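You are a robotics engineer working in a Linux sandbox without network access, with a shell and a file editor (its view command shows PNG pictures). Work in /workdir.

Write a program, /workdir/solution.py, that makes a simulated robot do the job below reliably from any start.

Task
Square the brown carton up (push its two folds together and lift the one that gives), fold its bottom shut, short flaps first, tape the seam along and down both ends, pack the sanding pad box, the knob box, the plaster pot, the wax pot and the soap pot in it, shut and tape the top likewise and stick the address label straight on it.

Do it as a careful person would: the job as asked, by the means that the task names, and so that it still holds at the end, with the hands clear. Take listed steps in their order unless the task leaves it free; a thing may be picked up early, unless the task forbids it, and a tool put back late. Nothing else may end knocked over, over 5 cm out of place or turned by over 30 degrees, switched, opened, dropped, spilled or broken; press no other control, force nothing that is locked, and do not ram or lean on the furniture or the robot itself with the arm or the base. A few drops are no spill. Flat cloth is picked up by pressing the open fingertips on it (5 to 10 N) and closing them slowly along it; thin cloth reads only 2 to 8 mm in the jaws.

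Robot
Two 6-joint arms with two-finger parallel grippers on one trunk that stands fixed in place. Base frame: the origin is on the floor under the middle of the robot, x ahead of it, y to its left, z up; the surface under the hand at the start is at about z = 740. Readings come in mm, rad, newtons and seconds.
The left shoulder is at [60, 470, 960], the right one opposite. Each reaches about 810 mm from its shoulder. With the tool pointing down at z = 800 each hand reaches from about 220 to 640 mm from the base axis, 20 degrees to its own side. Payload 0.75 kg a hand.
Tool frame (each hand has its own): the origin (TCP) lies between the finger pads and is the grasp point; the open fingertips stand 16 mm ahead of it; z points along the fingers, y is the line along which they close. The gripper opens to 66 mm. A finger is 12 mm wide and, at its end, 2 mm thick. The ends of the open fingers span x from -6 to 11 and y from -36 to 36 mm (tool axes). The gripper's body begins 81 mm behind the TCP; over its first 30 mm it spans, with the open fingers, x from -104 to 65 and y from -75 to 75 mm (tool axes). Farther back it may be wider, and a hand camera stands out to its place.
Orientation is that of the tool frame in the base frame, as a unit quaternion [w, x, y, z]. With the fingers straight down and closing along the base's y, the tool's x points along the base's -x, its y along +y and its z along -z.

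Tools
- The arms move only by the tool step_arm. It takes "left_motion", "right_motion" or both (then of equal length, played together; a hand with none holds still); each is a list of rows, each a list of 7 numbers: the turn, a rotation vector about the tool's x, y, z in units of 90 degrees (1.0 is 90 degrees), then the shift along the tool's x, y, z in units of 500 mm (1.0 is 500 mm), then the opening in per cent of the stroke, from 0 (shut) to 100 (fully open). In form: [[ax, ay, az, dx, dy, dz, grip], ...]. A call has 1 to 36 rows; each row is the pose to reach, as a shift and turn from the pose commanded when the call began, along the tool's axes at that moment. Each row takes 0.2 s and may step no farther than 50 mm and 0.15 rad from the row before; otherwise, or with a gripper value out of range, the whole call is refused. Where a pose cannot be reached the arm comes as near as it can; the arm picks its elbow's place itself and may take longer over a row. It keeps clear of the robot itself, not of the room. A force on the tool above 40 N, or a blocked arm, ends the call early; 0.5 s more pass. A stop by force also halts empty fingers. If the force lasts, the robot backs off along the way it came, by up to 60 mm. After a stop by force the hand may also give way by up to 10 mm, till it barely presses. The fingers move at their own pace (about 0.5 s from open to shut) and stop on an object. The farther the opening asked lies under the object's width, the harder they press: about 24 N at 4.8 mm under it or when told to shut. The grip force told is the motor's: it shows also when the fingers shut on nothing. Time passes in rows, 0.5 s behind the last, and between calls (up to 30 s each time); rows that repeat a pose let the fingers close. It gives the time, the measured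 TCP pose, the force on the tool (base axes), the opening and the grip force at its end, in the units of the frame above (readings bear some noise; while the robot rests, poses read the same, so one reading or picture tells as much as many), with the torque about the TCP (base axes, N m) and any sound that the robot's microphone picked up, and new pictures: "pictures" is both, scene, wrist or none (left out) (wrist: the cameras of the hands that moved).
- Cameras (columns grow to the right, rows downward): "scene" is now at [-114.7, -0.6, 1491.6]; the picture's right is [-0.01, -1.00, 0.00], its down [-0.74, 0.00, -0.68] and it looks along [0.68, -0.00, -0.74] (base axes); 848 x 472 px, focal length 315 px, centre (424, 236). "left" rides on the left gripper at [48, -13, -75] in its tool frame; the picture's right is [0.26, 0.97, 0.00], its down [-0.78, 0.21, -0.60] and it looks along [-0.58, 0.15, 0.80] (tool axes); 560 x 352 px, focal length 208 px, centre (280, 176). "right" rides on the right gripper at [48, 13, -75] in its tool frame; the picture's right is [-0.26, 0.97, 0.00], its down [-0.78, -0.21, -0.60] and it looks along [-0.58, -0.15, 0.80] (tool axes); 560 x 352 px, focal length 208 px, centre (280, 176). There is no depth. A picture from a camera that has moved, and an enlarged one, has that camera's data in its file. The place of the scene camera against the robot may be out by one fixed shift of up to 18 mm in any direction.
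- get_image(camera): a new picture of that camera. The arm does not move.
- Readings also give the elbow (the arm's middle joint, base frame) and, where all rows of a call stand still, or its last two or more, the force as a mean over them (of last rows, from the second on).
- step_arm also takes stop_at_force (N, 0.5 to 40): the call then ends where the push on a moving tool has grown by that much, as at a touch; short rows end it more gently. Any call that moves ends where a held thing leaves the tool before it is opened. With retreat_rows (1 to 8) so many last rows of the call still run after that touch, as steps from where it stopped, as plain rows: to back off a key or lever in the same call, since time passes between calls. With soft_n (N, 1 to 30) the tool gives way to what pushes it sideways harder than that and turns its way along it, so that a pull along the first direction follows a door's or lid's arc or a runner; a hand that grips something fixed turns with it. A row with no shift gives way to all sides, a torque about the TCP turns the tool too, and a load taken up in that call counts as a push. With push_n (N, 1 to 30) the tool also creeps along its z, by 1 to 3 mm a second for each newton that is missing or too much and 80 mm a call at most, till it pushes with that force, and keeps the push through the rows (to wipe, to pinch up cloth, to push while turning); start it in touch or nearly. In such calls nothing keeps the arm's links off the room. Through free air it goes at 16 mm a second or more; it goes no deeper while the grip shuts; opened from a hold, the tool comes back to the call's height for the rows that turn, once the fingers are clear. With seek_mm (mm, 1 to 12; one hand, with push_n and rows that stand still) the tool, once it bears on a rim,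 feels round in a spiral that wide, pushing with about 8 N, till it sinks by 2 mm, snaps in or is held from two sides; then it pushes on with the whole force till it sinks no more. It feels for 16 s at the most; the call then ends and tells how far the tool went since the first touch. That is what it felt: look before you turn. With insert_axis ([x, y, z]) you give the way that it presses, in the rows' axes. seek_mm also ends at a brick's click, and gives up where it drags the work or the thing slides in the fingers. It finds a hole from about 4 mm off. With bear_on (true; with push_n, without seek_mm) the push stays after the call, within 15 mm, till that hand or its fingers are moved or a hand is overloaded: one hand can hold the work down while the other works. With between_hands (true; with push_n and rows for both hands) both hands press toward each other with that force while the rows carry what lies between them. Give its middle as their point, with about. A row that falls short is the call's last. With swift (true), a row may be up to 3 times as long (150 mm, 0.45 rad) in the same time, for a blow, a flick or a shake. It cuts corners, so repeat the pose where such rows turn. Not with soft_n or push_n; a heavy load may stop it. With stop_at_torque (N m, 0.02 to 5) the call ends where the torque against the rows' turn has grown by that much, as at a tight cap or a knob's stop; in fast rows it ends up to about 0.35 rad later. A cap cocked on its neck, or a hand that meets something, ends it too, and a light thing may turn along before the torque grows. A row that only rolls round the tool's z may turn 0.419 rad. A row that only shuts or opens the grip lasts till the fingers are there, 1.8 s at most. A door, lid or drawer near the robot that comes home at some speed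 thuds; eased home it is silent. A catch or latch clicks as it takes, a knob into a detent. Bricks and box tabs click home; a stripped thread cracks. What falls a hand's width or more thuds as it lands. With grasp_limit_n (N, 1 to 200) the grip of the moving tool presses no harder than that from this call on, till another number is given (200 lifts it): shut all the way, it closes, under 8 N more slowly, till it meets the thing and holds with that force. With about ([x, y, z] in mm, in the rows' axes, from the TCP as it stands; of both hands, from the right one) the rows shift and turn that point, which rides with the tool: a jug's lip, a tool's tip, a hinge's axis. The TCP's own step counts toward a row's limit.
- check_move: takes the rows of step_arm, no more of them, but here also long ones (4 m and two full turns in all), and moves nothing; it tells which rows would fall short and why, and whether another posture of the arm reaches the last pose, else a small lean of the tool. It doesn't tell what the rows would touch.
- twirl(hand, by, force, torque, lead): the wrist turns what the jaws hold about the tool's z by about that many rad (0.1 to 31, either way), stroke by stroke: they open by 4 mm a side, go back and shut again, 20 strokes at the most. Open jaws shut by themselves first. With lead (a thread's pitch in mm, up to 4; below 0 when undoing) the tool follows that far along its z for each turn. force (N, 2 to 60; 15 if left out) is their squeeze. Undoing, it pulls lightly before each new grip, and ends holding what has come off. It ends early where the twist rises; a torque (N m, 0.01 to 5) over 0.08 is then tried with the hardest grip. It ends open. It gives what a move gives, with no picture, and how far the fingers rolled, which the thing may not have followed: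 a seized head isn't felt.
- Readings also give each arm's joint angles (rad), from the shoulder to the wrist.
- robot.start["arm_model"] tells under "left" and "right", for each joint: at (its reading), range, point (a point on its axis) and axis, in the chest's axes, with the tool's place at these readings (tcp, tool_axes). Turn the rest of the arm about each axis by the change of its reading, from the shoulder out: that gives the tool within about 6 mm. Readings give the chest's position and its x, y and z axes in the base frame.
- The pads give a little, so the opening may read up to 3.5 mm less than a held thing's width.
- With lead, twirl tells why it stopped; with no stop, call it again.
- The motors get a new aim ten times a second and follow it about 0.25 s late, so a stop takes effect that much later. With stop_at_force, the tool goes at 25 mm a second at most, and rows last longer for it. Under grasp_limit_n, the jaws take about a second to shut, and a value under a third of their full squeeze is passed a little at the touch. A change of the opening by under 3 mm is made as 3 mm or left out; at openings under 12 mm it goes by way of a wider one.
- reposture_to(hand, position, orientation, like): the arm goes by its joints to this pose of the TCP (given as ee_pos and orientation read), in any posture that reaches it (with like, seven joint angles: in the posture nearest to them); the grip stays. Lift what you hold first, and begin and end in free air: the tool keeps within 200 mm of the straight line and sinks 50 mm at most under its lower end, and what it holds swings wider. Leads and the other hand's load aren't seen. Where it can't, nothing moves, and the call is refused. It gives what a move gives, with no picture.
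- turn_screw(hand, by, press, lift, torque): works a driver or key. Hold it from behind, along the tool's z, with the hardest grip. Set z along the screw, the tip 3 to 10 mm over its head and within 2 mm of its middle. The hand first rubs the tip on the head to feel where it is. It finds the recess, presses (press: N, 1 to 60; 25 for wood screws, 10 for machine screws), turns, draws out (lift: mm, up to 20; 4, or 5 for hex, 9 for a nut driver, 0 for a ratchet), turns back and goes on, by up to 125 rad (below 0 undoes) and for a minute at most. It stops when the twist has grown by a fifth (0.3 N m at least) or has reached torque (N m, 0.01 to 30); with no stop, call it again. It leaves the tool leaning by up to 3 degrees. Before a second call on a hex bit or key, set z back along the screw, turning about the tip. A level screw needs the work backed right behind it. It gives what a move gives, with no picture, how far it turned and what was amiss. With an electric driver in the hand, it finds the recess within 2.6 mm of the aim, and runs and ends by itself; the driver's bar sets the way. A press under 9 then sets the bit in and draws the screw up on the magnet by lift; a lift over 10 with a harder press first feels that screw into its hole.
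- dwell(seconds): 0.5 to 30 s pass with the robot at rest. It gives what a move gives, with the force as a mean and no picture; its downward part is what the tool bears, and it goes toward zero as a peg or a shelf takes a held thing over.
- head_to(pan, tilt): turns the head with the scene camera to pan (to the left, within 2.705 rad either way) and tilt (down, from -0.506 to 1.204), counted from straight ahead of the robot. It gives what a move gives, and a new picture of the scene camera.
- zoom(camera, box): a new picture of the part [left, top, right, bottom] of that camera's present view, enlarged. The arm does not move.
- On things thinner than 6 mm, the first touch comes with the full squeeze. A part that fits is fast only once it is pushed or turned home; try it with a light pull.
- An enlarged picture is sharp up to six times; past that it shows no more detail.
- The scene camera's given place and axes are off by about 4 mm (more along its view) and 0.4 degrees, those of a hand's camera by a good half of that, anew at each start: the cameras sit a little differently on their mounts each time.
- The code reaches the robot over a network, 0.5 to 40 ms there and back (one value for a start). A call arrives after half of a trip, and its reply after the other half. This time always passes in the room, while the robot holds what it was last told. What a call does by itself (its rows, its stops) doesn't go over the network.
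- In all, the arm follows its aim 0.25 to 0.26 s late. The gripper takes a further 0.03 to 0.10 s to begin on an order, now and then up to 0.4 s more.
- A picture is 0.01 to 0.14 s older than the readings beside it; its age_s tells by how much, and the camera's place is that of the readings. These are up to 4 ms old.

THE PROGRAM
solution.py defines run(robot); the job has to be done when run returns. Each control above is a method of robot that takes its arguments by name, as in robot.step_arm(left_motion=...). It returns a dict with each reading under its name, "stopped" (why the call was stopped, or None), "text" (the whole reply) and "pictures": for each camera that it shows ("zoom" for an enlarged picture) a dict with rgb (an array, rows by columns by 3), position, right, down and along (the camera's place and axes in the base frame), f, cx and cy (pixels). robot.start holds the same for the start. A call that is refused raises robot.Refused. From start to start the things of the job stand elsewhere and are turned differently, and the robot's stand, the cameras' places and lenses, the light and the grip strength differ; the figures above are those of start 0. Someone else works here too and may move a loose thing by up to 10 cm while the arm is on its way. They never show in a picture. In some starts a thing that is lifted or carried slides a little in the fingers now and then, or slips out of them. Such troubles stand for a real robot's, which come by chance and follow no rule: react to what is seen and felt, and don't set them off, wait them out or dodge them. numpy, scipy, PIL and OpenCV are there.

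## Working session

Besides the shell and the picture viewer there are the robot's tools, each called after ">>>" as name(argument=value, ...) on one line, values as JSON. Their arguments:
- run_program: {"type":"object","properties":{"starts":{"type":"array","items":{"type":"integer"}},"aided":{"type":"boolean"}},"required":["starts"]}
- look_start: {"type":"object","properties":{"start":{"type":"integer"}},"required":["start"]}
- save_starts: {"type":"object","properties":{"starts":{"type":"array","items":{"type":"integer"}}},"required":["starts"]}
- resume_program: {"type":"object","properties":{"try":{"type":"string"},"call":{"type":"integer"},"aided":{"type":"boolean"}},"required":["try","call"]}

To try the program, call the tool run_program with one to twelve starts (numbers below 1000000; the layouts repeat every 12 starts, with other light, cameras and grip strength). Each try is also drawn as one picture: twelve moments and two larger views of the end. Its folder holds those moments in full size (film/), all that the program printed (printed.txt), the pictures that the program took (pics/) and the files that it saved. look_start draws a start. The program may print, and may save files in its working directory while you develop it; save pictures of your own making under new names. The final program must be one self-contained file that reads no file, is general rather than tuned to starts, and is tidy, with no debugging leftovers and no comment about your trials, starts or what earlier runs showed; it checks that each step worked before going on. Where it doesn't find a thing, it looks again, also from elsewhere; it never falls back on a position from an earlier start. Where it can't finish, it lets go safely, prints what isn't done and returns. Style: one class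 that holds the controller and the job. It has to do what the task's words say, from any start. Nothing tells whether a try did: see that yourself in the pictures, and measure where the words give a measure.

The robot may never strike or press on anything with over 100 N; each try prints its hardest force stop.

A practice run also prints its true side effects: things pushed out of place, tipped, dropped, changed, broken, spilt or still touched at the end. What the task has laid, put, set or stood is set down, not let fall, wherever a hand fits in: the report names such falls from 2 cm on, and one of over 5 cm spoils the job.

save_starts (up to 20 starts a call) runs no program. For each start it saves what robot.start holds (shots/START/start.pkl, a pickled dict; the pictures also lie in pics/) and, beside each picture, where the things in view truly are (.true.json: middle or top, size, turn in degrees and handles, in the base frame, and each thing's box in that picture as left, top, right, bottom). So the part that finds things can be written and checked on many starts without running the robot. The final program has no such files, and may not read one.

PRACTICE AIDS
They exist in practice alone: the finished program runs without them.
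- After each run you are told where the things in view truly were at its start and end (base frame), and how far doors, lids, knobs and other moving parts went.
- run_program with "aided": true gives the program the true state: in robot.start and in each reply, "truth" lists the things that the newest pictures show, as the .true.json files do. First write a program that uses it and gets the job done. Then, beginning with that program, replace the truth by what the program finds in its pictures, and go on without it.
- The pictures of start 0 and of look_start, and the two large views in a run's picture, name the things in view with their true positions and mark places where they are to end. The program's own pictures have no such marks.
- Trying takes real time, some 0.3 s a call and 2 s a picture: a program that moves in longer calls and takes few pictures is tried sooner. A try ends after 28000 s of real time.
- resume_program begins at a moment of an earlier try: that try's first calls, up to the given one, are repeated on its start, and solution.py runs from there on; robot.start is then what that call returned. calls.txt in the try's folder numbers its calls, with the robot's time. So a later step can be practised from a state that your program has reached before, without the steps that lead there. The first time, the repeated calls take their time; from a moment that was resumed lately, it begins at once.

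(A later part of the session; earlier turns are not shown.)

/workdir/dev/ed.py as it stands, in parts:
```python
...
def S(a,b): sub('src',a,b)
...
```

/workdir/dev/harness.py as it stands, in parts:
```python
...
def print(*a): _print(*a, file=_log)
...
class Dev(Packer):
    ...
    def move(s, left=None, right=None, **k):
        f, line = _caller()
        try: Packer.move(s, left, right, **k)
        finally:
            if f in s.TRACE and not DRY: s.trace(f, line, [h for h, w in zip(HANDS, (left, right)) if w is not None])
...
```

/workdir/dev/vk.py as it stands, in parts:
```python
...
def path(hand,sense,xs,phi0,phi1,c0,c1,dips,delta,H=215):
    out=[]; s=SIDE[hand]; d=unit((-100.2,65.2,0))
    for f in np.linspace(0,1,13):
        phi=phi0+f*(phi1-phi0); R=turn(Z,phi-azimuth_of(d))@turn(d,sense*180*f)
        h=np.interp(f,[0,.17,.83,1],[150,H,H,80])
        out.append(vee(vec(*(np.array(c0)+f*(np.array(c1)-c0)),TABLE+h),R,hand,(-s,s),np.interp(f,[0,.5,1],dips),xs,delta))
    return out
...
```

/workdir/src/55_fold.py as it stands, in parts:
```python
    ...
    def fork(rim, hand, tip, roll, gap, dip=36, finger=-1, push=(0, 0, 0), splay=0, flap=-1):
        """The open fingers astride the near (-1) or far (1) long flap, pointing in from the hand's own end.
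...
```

View /workdir/tmp/m.png

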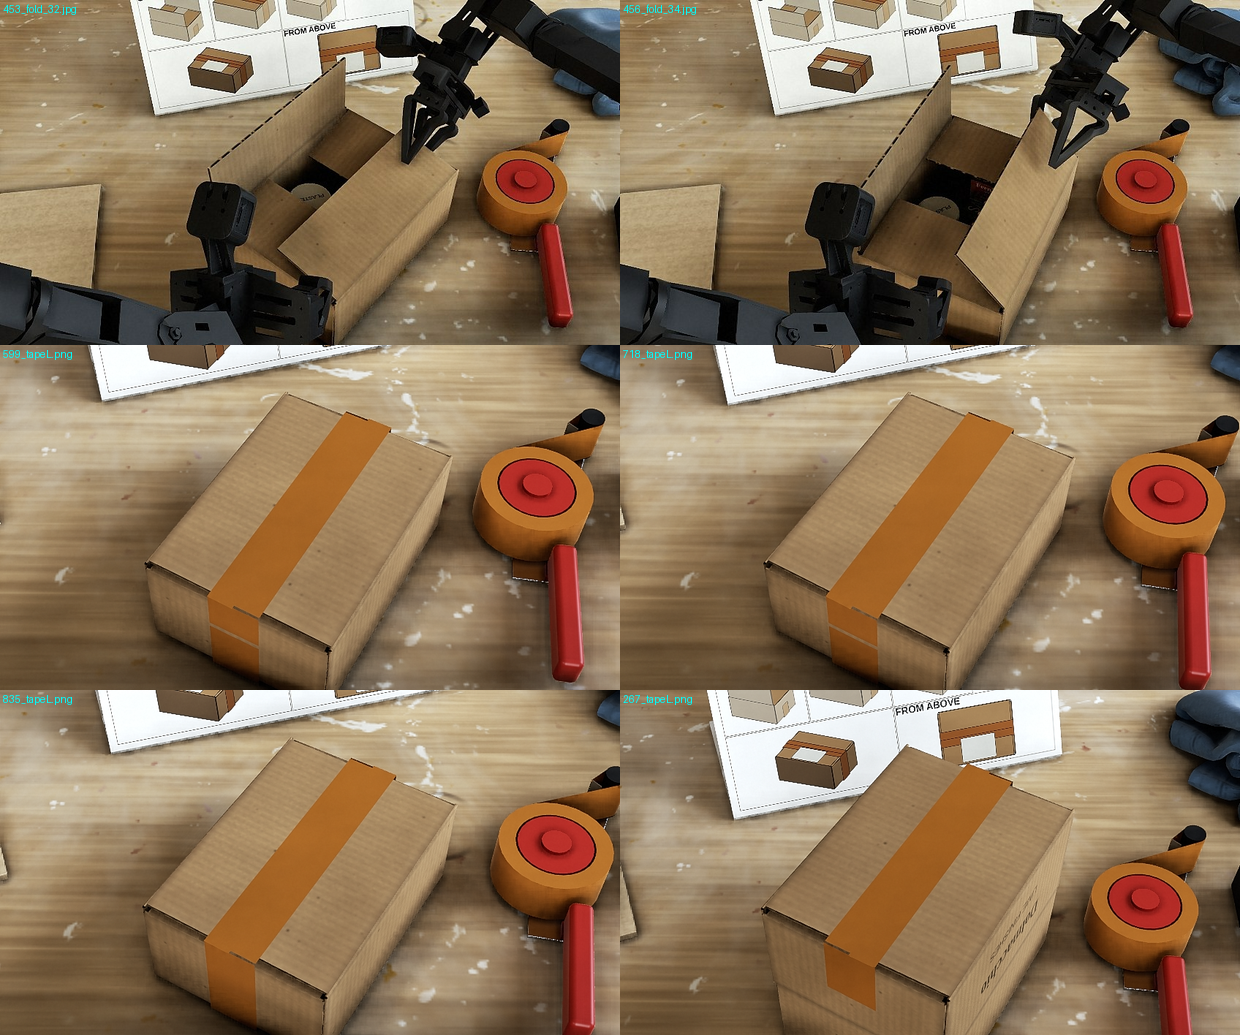

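```bash
cd /workdir && for d in runs/077_start*; do echo -n "${d##*t}: "; grep -E "fold_short_flaps:(32|34)" $d/log.txt | sed -E 's/.*\| (r\([^)]*\)) (e\([^)]*\))[0-9]+d F(\([^)]*\)) w[0-9]+ \|\| \(([0-9-]+,[0-9-]+),[0-9]+\)(-[0-9]+).*/\1\2 \4 \5/' | tr '\n' '|'; echo; done
```

```text
50: r(85,-38,191)e(-6,5,1) 342,-115 -39|r(79,-57,214)e(-0,3,2) 349,-108 -39|r(82,-40,107)e(-7,4,-4) 454,34 -39|r(78,-59,128)e(-0,1,-1) 455,34 -39|
51: r(84,-38,190)e(-7,5,-0) 330,-114 -42|r(80,-59,212)e(-1,1,-1) 336,-113 -42|r(80,-38,108)e(-9,7,-2) 451,27 -41|r(77,-57,129)e(0,3,-1) 452,28 -40|
52: r(81,-40,191)e(-10,6,1) 354,-110 -39|r(77,-60,213)e(-4,2,0) 362,-103 -41|r(92,-42,106)e(-2,-4,-4) 461,24 -41|r(82,-58,128)e(3,-1,-1) 435,25 -30|
53: r(86,-39,190)e(-6,4,0) 332,-117 -40|r(81,-60,212)e(-0,-0,-1) 339,-117 -41|r(81,-40,108)e(-8,5,-2) 451,27 -42|r(79,-57,128)e(1,1,-1) 452,28 -42|
54: r(85,-39,191)e(-7,4,1) 347,-104 -39|r(80,-59,212)e(-1,1,-0) 352,-98 -39|r(80,-40,108)e(-9,5,-2) 455,33 -38|r(78,-60,129)e(-1,0,-0) 456,33 -38|
55: r(85,-37,190)e(-5,6,0) 329,-120 -40|r(81,-58,211)e(0,1,-1) 335,-119 -40|r(81,-42,107)e(-10,3,-3) 449,28 -38|r(78,-61,129)e(-2,-0,-1) 451,29 -37|
56: r(85,-40,190)e(-7,4,-0) 334,-114 -42|r(80,-59,211)e(-1,0,-1) 341,-111 -42|r(82,-41,106)e(-9,3,-4) 455,30 -40|r(78,-59,128)e(-1,1,-2) 457,30 -39|
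57: r(87,-39,189)e(-5,3,-1) 339,-117 -42|r(82,-58,211)e(2,0,-2) 344,-116 -43|r(82,-41,107)e(-9,4,-3) 456,27 -41|r(81,-59,128)e(1,-1,-1) 433,25 -29|
58: r(89,-37,190)e(-3,4,-0) 343,-114 -40|r(85,-57,213)e(4,-1,1) 350,-109 -39|r(85,-39,107)e(-5,3,-3) 454,37 -39|r(81,-59,128)e(2,-1,-1) 426,33 -26|
59: r(81,-39,191)e(-10,7,1) 344,-118 -40|r(79,-59,213)e(-1,2,1) 352,-111 -40|r(82,-39,108)e(-7,5,-2) 458,28 -40|r(82,-58,129)e(3,-1,-1) 434,24 -28|
60: r(84,-38,190)e(-7,6,0) 344,-118 -39|r(80,-57,214)e(1,2,2) 350,-112 -39|r(82,-42,108)e(-9,3,-2) 456,18 -42|r(80,-59,128)e(1,-1,-1) 430,15 -29|
61: r(85,-38,190)e(-6,5,-0) 341,-106 -42|r(79,-58,211)e(-1,2,-1) 348,-104 -42|r(84,-41,107)e(-7,2,-3) 453,32 -40|r(81,-60,128)e(1,-2,-2) 427,28 -28|
```

```bash
cd /workdir && ls runs/077_start53/pics | grep -E "^(49[0-3]|51[5-9])" ; ls runs/077_start53/pics | head -5; grep -E "^ *(49[0-2])" runs/077_start53/calls.txt | cut -c1-200
```

```text
490_zoom.json
490_zoom.png
492_zoom.json
492_zoom.png
000_left.json
000_left.png
000_right.json
000_right.png
000_scene.json
490 878.5 s step_arm
491 878.5 s zoom
492 878.9 s zoom
```

```bash
cd /workdir && cat dev/mk.sh && cat src/55_fold.py
```

```text
#!/bin/bash
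# mk.sh [exp files] -> dev build; no args -> final build
cd /workdir
if [ $# -eq 0 ]; then cat src/[0-9]*.py > solution.py; else cat src/[0-8]*.py dev/harness.py "$@" > solution.py; fi
python -m py_compile solution.py

    # ---------------------------------------------------------------- turning the carton over

    @staticmethod
    def pinch(centre, height, azimuth, roll=90, depth=28, grip=0.0, dips=(0, -25)):
        """Both hands on the ends of two short flaps, which reach to 131 mm from this middle of the carton."""
        R = turn(Z, azimuth) @ turn(X, -roll)
        return {hand: tip_at(vec(*centre, TABLE + height) + R @ vec(-SIDE[hand] * 121.75, depth - 131, 0),
                             R @ frame(heading(90, dip), x=-Z), grip) for hand, dip in zip(HANDS, dips)}

    def take_short_flaps(self, ways):
        self.move(**ways)
        if min(map(self.width, HANDS)) < 1:
            raise Trouble('the short flaps are not between the fingers')

    def roll_up(self):
        """Take the lying sleeve by its short bottom flaps, stand it bottom up and turn it to the work place."""
        self.see_sleeve()
        start, azimuth, lying, middle = self.carton.p[:2], azimuth_of(self.carton.R[:, 0]), vec(440, -10), vec(385, -15)
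        approach = [self.pinch(start, height, azimuth, 0, depth, 80, (42, 42))
                    for height, depth in ((230, -30), (135, -20), (88.5, 28))]
        rolling = [self.pinch(lying + f * (middle - lying), 88.5 * np.cos(f * np.pi / 2) + 135 * np.sin(f * np.pi / 2)
                              + 36 * np.sqrt(f * (1 - f)), -90, 90 * f, dips=(20, 20)) for f in np.linspace(0, 1, 7)]
        self.enter(**self.per_hand(approach + rolling), grip=80)
        self.move(**approach[1])
        self.settle(*HANDS, within=2.5)
        self.check_carton_unmoved()
        self.move(**approach[2], step=15)
        self.take_short_flaps(dict.fromkeys(HANDS, Way(grip=0.0)))
        self.move(**self.pinch(lying, 88.5, -90, 0, dips=(42, 42)), step=8, swing=2)
        self.carton = standing_at(*lying, -90)
        self.move(Way(grip=45.0), Way(grip=45.0))
        self.move(**self.pinch(lying, 88.5, -90, 0, grip=45.0, dips=(20, 20)))
        self.take_short_flaps(rolling[0])
        self.move(**self.per_hand(rolling[1:-1]), step=20, swing=5)
        self.move(**rolling[-1], step=8, swing=3)
        self.move(Way(grip=45.0), Way(grip=45.0))
        self.carton = standing_at(*middle + (5, 0), -89)
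        self.move(**self.pinch(self.carton.p[:2], 135, -89, grip=45.0))
        self.carry_round(BOTTOM_UP)

    def stand_up(self):
        if self.resemblance(BOTTOM_UP, OPEN) < 0.4:
            self.roll_up()
            if self.resemblance(BOTTOM_UP, OPEN) < 0.4:
                raise Trouble('the carton does not stand on its top flaps')

    def carry_round(self, base):
        """Shut the fingers on the upright short flaps and set the carton down at its work place."""
        start, goal, height = vec(*self.carton.p[:2], azimuth_of(self.carton.R[:, 0])), OPEN_PLACE[base], base + 52.5
        places = [*np.linspace(start, goal, 5), goal]
        path = [self.pinch(place[:2], height + up, place[2]) for place, up in zip(places, (12, 12, 12, 12, 12, -1))]
        self.take_short_flaps(self.pinch(start[:2], height, start[2]))
        self.move(**self.per_hand(path[:-1]), step=20, swing=5)
        self.carton = standing_at(*goal)
        self.move(**path[-1], step=5)
        self.move(Way(grip=60.0), Way(grip=60.0))
        self.move(**self.pinch(goal[:2], height, goal[2], depth=-50, grip=60.0), step=20)
        self.park()

    def lift_into_place(self, base):
        """Take the open carton by its short flaps and carry it to its work place."""
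        above = [self.pinch(self.carton.p[:2], base + 52.5, azimuth_of(self.carton.R[:, 0]), depth=depth, grip=100.0)
                 for depth in (-50, -18, 28)]
        self.enter(**self.per_hand(above), grip=100.0)
        self.move(**above[1])
        self.settle(*HANDS, within=2.5)
        self.check_carton_unmoved()
        self.move(**above[2], step=15)
        self.carry_round(base)

    @staticmethod
    def corners(carton, height, force=0.0, out=0.0, dip=34, top=-Z, askew=0.0):
        """The open fingers round two opposite upright edges of the carton; top is where the tools' x points."""
        diagonal = carton.R @ DIAGONAL
        return {hand: tip_at(carton.p + height * Z + SIDE[hand] * (120 + out) * diagonal,
                             carton.R @ frame(heading(48 + askew - 90 * SIDE[hand], dip), x=top), 100.0,
                             -SIDE[hand] * force * diagonal) for hand in HANDS}

    def slide_into_place(self, base):
        """Take two corners of the carton in the open fingers and slide it to its work place."""
        start, goal, height = self.carton, standing_at(*SHUT_PLACE), max(82, base + 40)
        stages = ((290, 62), (height, 50), (height, 12))
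        for askew in range(0, -21, -4):   # no more than the wrists need
            approach = [self.corners(start, up, 0, out, askew=askew) for up, out in stages]
            if all(ease(hand, path) > 0.02 for hand, path in self.per_hand(approach).items()):
                break
        leave = [self.corners(goal, up, 0, out) for up, out in ((height, 0), (height + 4, 45), (290, 62))]
        self.enter(**self.per_hand(approach + leave), grip=100.0)
        self.move(**self.per_hand(approach[:2]))
        self.move(**approach[2], step=15)
        self.settle(*HANDS, within=2.5)
        self.move(**self.per_hand([self.corners(start, height, force, askew=askew) for force in (0, 4)]), step=4)
        self.move(**self.corners(goal, height, 4), step=8, swing=3)
        self.carton = goal
        self.move(**self.per_hand(leave[:2]), step=12)
        self.move(**leave[2])
        self.park()

    def put_in_place(self, base, state=OPEN):
        """Look at the carton, and bring it to its work place unless it stands there."""
        place, leeway, bring = ((OPEN_PLACE[base], (12, 4), self.lift_into_place) if state is OPEN
                                else (SHUT_PLACE, (15, 3), self.slide_into_place))
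        for slack in (1, 1, 1.5, 2):
            carton = self.see_carton(base, state)
            off = vec(np.linalg.norm(carton.p[:2] - place[:2]), abs(azimuth_of(carton.R[:, 0]) - place[2]))
            if (off / slack < leeway).all():
                return carton
            bring(base)
        raise Trouble('the carton does not come to its work place')

    def roll_over(self):
        """Take two opposite corners of the carton in the open fingers and roll it over about that diagonal."""
        middle, low, high = standing_at(410, -15, 102 - azimuth_of(DIAGONAL)), 82, 106

        def corners(carton, height, f=0.0, force=6.0, out=0.0):
            return self.corners(Way(carton.p, carton.R @ turn(DIAGONAL, -180 * f)), height, force, out, 34 - 68 * f, Z)

        start = self.put_in_place(BOTTOM_UP, SHUT)
        approach = [corners(start, height, 0, 0, out) for height, out in ((290, 62), (high, 50), (high, 12))]
        rolling = [corners(start, high + 25)]
        rolling += [corners(middle, np.interp(f, [0, 0.2, 0.6, 1], [175, 218, 218, 115]), f)
                    for f in np.linspace(0, 1, 13)]
        leave = [corners(middle, height, 1, force, out) for height, force, out in (
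            (low + 1, 6, 0), (low + 2, 0, 0), (low + 5, 0, 45), (200, 0, 65), (290, 0, 40))]
        self.enter(**self.per_hand(approach + rolling + leave), grip=100.0)
        self.move(**self.per_hand(approach[:2]))
        self.move(**approach[2], step=15)
        self.settle(*HANDS, within=2.5)
        self.check_carton_unmoved()
        self.move(**self.per_hand([corners(start, high, 0, force) for force in (0, 3, 6)]), step=4)
        self.move(**self.per_hand(rolling), step=14)
        self.carton = Way(middle.p, middle.R @ turn(Z, 2 * azimuth_of(DIAGONAL)))
        self.move(**leave[0], step=6)
        self.move(**self.per_hand(leave[1:3]), step=12)
        self.move(**self.per_hand(leave[3:]))
        self.park()

    def taped_side_up(self):
        carton = self.see_carton(BOTTOM_UP, SHUT)
        view = self.look_at(carton.p + (BOTTOM_UP + WALL) * Z, (290, 290, 0))
        return self.tape_seen(view, carton, self.seam(BOTTOM_UP)).mean() > 0.6

    def turn_over(self):
        if self.taped_side_up():
            self.roll_over()
        if self.taped_side_up() or self.resemblance(UPRIGHT, OPEN) < 0.42:
            raise Trouble('the carton does not stand on its bottom')

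    # ---------------------------------------------------------------- folding the flaps

    @staticmethod
    def fork(rim, hand, tip, roll, gap, dip=36, finger=-1, push=(0, 0, 0), splay=0, flap=-1):
        """The open fingers astride the near (-1) or far (1) long flap, pointing in from the hand's own end.

        tip is where the inner (-1) or outer (1) finger ends: so far in from the end, in from the hinge of the
        long flap and above it; push is along the same axes. A roll lifts the outer finger over the inner one.
        """
        axes, sense = np.c_[SIDE[hand] * rim.R[:, 0], -flap * rim.R[:, 1], Z], SIDE[hand] * flap
        R = frame(heading(azimuth_of(axes[:, 0]) + SIDE[hand] * splay, dip), x=-Z) @ turn(Z, sense * roll)
        return tip_at(rim.p + axes @ (tip - vec(120, 85, 0)), R, gap / 0.66, axes @ push,
                      vec(2, sense * finger * gap / 2, 16))

    @staticmethod
    def on_flap(rim, flap, along, pointing, angle, radius, force=0.0):
        """The shut fingers on the outside of the near (-1) or far (1) long flap, so far from its hinge."""
        out, down = heading(-90 * flap, angle - 90), heading(-90 * flap, angle)
        return tip_at(rim.p + rim.R @ (vec(along, 85 * flap, 0) + radius * out - 5 * down),
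                      rim.R @ frame(heading(*pointing), x=-Z), 0.0, force * rim.R @ down)

    def spread_long_flaps(self, rim):
        """Bend the long flaps outwards a little, so that the corners of the short ones pass between them."""
        path = [{hand: self.fork(rim, hand, (120, inside, up), 0, 36, 48, flap=SIDE[hand]) for hand in HANDS}
                for inside, up in ((16, 135), (16, 68), (0, 68), (-20, 66), (0, 68), (12, 68), (12, 135))]
        self.enter(**self.per_hand(path), grip=55.0)
        self.check_carton_unmoved()
        self.move(**path[1], step=20)
        self.settle(*HANDS, within=2.5)
        self.move(**self.per_hand(path[2:4]), step=6)
        self.move(**self.per_hand(path[4:]), step=12)

    @staticmethod
    def rim_of(carton, base):
        """The middle between the hinges of the upper flaps."""
        return Way(carton.p + (base + WALL - 0.5) * Z, carton.R)

    def fold_short_flaps(self, base):
        """Fold the short flaps in, and bend the near long one over them so far that it keeps them down."""
        rim = self.rim_of(self.put_in_place(base), base)
        # The empty carton is held in place by a firm press; in the full one the short flaps must clear the goods.
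        deep, end, level, press = (38, 22, -3, 14) if base else (34, 24, 0, 9)

        def both(*arguments, **options):
            return {hand: self.fork(rim, hand, *arguments, **options) for hand in HANDS}

        def short(angle, radius, roll, force=0.0):
            c, s = np.cos(np.radians(angle)), np.sin(np.radians(angle))
            return both((radius * s - 7 * c, 47, radius * c + 9 * s - 4), roll, 66, push=(force * c, 0, -force * s),
                        splay=np.interp(angle, [-15, 60], [8, 0]))

        def pressing(inside, roll=30, gap=66):
            return both((inside, 47, level), roll, gap, push=(0, 0, -press))

        shorts = [short(-8, 135, 5), short(-12, 62, 10), short(0, 62, 10), short(30, 58, 12, 3), short(60, 50, 18, 4),
                  short(85, 42, 25, 6), pressing(deep)]
        # The inner fingers step back to the ends; there the right outer one can roll the long flap far over them.
        step_back = [both((deep - 2, 47, 12), 30, 66), both((end, 47, 9), 30, 66), pressing(end)]
        over = [pressing(end, *stage)['right'] for stage in ((50,), (65,), (80,), (92,), (92, 46), (92, 18))]
        back = [self.fork(rim, 'right', (end + 2, 47, 6), *stage) for stage in ((92, 34), (92, 66), (70, 66), (50, 66))]
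        leave = self.per_hand([both(tip, roll, 66, splay=splay) for tip, roll, splay in (
            ((end - 6, 48, 5), 30, 0), ((-26, 52, 26), 25, 0), ((-28, 60, 125), 10, 8))])
        self.spread_long_flaps(rim)
        self.move(**self.per_hand(shorts[:2]))
        self.settle(*HANDS, within=2.5)
        self.move(**self.per_hand(shorts[2:]), step=10)
        self.move(**self.per_hand(step_back), step=4)
        self.move(right=over[:-1], swing=4, ramp=True)
        self.move(left=leave['left'][:2], step=8)
        self.move(right=over[-1], step=2, ramp=True)
        self.wait(15)
        self.move(right=back, step=5, swing=5, ramp=True)
        self.move(right=leave['right'][:2], step=8)
        self.move(**{hand: path[2] for hand, path in leave.items()}, step=20)
        self.shift(vec(-30, 70, 20), vec(-30, -70, 20))
        self.park()
        self.see_carton(base, AJAR)
        if self.resemblance(base, AJAR, 12) < self.resemblance(base, OPEN, 12):
            raise Trouble('the short flaps are not down')

    def gap_seen(self, rim):
        """Whether the hole between the short flaps shows on either side of the seam."""
        view = self.look_at(rim.p, (290, 290, 0))
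        points = np.array([list(product(alongs, (-26, -20, -14, 14, 20, 26), [3]))
                           for alongs in ((16, 22, 28), (50, 60, 70))]) @ rim.R.T + rim.p
        middle, beside = np.log(sample(cv2.blur(view.rgb[..., 0], (3, 3)), project(view, points)) + 20.0)
        return (np.abs(middle - np.median(beside)) > 0.24).mean() > 0.25

    def shut_long_flaps(self, base):
        """Hold the near flap down, push the far one after it, and keep both down with the left hand."""
        rim = self.rim_of(self.put_in_place(base, AJAR), base)
        near = [self.on_flap(rim, -1, -24, (120, 45), angle, 62, force)
                for angle, force in ((-3, 0), (25, 0), (45, 2), (60, 4), (75, 6), (90, 9))]
        far = [self.on_flap(rim, 1, -58, (-38, 57), *stage) for stage in (
            (-16, 64, 0), (-3, 64, 0), (10, 62, 4), (25, 58, 5), (40, 52, 5), (55, 48, 5), (70, 50, 6), (90, 55, 9))]
        astride = [self.fork(rim, 'left', (62, 59, up), roll, gap, dip, 1, (0, 0, -force), 4, 1)
                   for up, roll, gap, dip, force in ((3, -12, 0, 60, 9), (3, -12, 52, 56, 9), (4, 0, 52, 42, 12),
                                                     (1, 0, 52, 42, 13))]
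        above = [way._replace(p=way.p + 70 * Z) for way in (far[0], near[0])]
        self.enter(above[:1] + far + astride, above[1:] + near, grip=0.0)
        self.move(far[0], near[0], step=20)
        self.settle(*HANDS, within=2.5)
        self.check_carton_unmoved()
        self.move(far[1], near[1:], step=6)
        self.move(left=far[2:5], step=4)
        self.move(left=far[5:], step=4)
        self.move(left=astride[0], swing=5)
        self.move(left=astride[1], step=4, ramp=True)
        self.move(astride[2:], Way(push=-4 * Z), swing=4)
        self.move(right=Way(self.arms['right'].way.p + rim.R @ vec(15, -50, 70), push=0 * Z), step=15)
        self.shift(right=vec(-20, -100, 50))
        self.park('right')
        rim = self.rim_of(self.see_carton(base, SHUT, None, 45), base)
        along, aside, up = (self.point('left') - rim.p) @ rim.R
        if abs(along + 58) > 20 or abs(aside) > 20 or not -3 < up < 13 or self.gap_seen(rim):
            raise Trouble('the long flaps are not shut')
```

```bash
cd /workdir && cat dev/ed.py && ls runs | tail -20
```

```text
import os, glob; os.chdir('/workdir')
def _file(p,a):
    if not p.startswith('src'): return p
    c=[f for f in sorted(glob.glob('src/*.py')) if a in open(f).read()]
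    if len(c)!=1: raise SystemExit(f'{len(c)} files hold: {a[:70]!r}')
    return c[0]
def sub(p,a,b):
    p=_file(p,a); s=open(p).read()
    if s.count(a)!=1: raise SystemExit(f'{s.count(a)} times in {p}: {a[:70]!r}')
    open(p,'w').write(s.replace(a,b))
def between(p,a,b,new):
    p=_file(p,a); s=open(p).read(); i=s.index(a); j=s.index(b,i) if b else len(s); open(p,'w').write(s[:i]+new+s[j:])
def S(a,b): sub('src',a,b)
def B(a,b,new): between('src',a,b,new)
076_start38
076_start39
076_start40
076_start42
076_start44
076_start45
076_start46
076_start49
077_start50
077_start51
077_start52
077_start53
077_start54
077_start55
077_start56
077_start57
077_start58
077_start59
077_start60
077_start61
```

```bash
cd /workdir && python - <<'E'
import sys; sys.path.insert(0,'dev')
from ed import *
S("""        back = [self.fork(rim, 'right', (end + 2, 47, 6), *stage) for stage in ((92, 34), (92, 66), (70, 66), (50, 66))]
""","""        back = [self.fork(rim, 'right', (end + 2, 47, 10), roll, gap)
                for roll, gap in ((92, 40), (92, 66), (70, 66), (50, 66))]
""")
S("""        self.move(right=leave['right'][:2], step=8)
""","""        self.move(right=leave['right'][1], step=8)
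""")
E
awk 'length>120' src/*.py; python - <<'E'
import re,glob
s=''.join(open(f).read() for f in sorted(glob.glob('/workdir/src/[0-9]*.py')))
for n in set(re.findall(r'def (\w+)',s))|set(re.findall(r'^([A-Z_]+) *=',s,re.M)):
    if len(re.findall(r'\b'+n+r'\b',s))<2: print('unused',n)
E
python -m pyflakes --version 2>/dev/null; time python dev/dry.py 0 5 2>&1 | tail -20
```

```text
unused wrap
unused __init__
0    goal [420.  72.] -90 t 884 calls 317
5    goal [428. 104.] -93 t 883 calls 317
tom up roll_up:992 left deck 0:16 5:22
tom up roll_up:992 right deck 0:16 5:14
tom up take_short_flaps:976 left deck 0:16 5:20
tom up take_short_flaps:976 right deck 0:16 5:14
tom up roll_up:994 left deck 0:20
tom up roll_up:994 right deck 0:20 5:18
tom up roll_up:997 left deck 0:20 5:20
tom up roll_up:997 right deck 0:20 5:20
bottom shut_long_flaps:1222 HANDS 0:14 5:14
ad box pack:1460 left soap pot 0:-0
he top shut_long_flaps:1222 HANDS 0:14 5:14
he top draw_tape:1312 right leaflet swing 0:17
carton lay_label:1546 right deck 0:11 5:11
ad box pack:1460 left plaster pot 5:-2
carton take_label:1505 right deck 5:20
carton take_label:1507 right deck 5:21
carton take_label:1513 right deck 5:22
real	0m7.772s
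user	0m7.629s
sys	0m0.056s
```

View /workdir/runs/077_start53/pics/492_zoom.png

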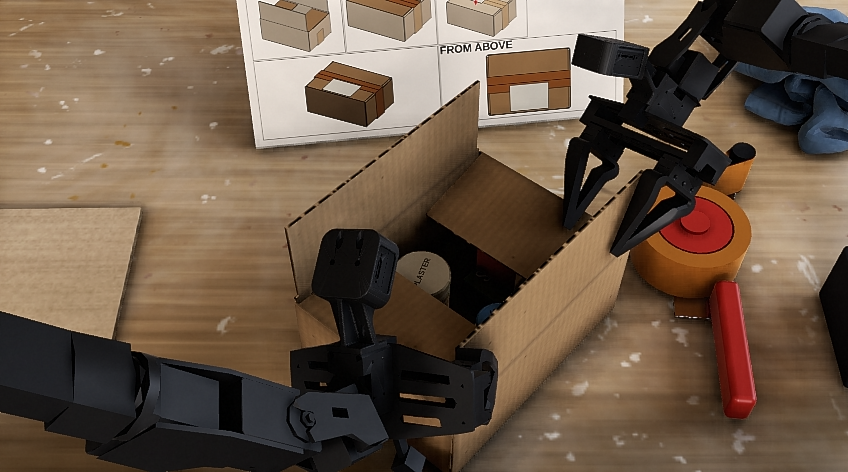

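```bash
cd /workdir && grep -n "wrap" src/*.py dev/harness.py dev/dry.py dev/e1.py | head; sed -n 1,75p src/00_head.py
```

```text
src/10_math.py:49:def wrap(degrees, period=360.0):
src/10_math.py:126:        q = np.unwrap([inverse(hand, *lean_into_reach(hand, Way(p, R))[:2]) for p, R in poses], axis=0)
"""Make up a carton, pack it, tape it shut and label it with a two-armed robot.

Lengths are in mm, forces in N and angles in degrees; only joint angles are in rad.
"""
import re
from collections import namedtuple
from contextlib import suppress
from itertools import product
from types import SimpleNamespace

import cv2
import numpy as np
from scipy.spatial.transform import Rotation

X, Y, Z = np.eye(3)
HANDS = ('left', 'right')
SIDE = {'left': 1, 'right': -1}
TABLE = 740.0
WALL, FLAP, CARD = 103.5, 85.5, 3.5      # the carton's height, and what upright or shut flaps add to it
BOTTOM_UP, UPRIGHT = 83.0, 0.0           # how much higher the carton stands on its flaps, and on its bottom
DIAGONAL = np.array([-0.846, 0.533, 0.0])   # towards its far left corner
TILTS = np.arange(0, 91, 5)
OPEN, AJAR, SHUT = ([0], [0]), (TILTS, [87]), ([90], [])   # the angles that the long and the short flaps may have
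# Where both arms reach all of the carton (x, y, azimuth): while it is open, and once its short flaps are down.
OPEN_PLACE = {BOTTOM_UP: (398.0, -44.0, -39.0), UPRIGHT: (405.0, -34.0, -39.0)}
SHUT_PLACE = (408.0, -46.0, -31.0)

# The goods. place is where each goes in the carton: along, across and above the table. The hand barely fits
# between the flaps, so it points in at yaw from the carton's length and at lean from the vertical.
Thing = namedtuple('Thing', 'name size round colour place yaw lean', defaults=(None,) * 4)
GOODS = (Thing('sanding pad box', (85, 50, 34), False, (70, 110, 55), (69, 0, 7), 0, 28),
         Thing('knob box', (50, 45, 40), False, (150, 52, 40), (72, 0, 41), 0, 28),
         Thing('plaster pot', (54, 54, 62), True, (212, 204, 186), (-8, 43, 3.5), 66, 34),
         Thing('wax pot', (54, 54, 40), True, (198, 160, 60), (-64, -2, 7), 5, -8),
         Thing('soap pot', (42, 42, 68), True, (66, 115, 160), (-7, -40, 3.5), -68, 30))
BOARD = TABLE + 9                        # the goods stand on it

# The tape gun, in its own axes: x from the handle to the head, z along the roll's axle.
HANDLE, ROLLER, ROLL = np.array([[-48.0, -18.5, 0.0], [141.5, -50.5, 0.0], [38.0, 9.5, 0.0]])
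GUN_PARTS = ((Thing('roll', (106, 106, 56), True), (38, 9.5, -29)),
             (Thing('handle', (130, 22, 43), False), (-88, -18.5, -29)))

# The label's outline, and that of its head end while the hand still holds its foot up.
LABEL = np.array([[-57, 38, 0], [57, 38, 0], [57, -38, 0], [-57, -38, 0], [-57, 38, 0.0]])
LABEL_HEAD = np.array([[-20, 38, 3], [57, 38, 0], [57, -38, 3], [-20, -38, 6.0]])
LABEL_PLACE = np.array([10, -42, WALL + 2])   # on the near long flap

RED, WHITE = (165, 35, 30), (225, 222, 220)
CARD_EDGE = 0.012                        # the contrast at which an edge of card against card counts

# The arms.
SHOULDER = np.array([60.0, 470.0, 960.0])
UPPER_ARM = np.array([59.55, 0.0, 300.0])
FOREARM, WRIST_TO_TOOL = 300.0, 199.7
SPAN = 597.0                                          # the most that is asked from the shoulder to the wrist
TOOL_IN_WRIST = np.array([[0.0, 0, 1], [0, 1, 0], [-1, 0, 0]])
JOINT_MIN = np.array([-3.0, -1.77, 0.35, -3.0, 0.15, -3.0])   # short of a straight elbow or wrist
JOINT_MAX = np.array([3.0, 1.17, 3.05, 3.0, 2.15, 3.0])
DEAD_BAND = np.array([4, 10, 5, 3, 2, 6]) / 1000      # rad that a joint trails its command
STIFFNESS = np.array([55, 280, 280, 25, 100, 25.0])   # N m per rad
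FINGERTIP = np.array([2.0, 0.0, 16.0])                # in the tool's axes
HAND_CAMERA = np.array([48.0, 0.0, -75.0])
STILL = 1.0                                           # seconds until a picture shows a moved arm at rest
PARKED = np.radians([-30, -35, 130, 0, 85, 0])
OUTSTRETCHED = np.radians([18, -15, 100, 0, 35, -85])   # where the right wrist can turn from one side to the other
CALIBRATION_POSES = np.radians([
    [34, 44, 43, -20, 95, -118], [38, -9, 127, -28, 30, -89], [9, 1, 112, 13, 65, -72],
    [55, 5, 105, -30, 73, -33], [30, 25, 76, 35, 98, 31], [21, 17, 107, 64, 38, 64],
    [25, 35, 58, 25, 82, 134]])
```

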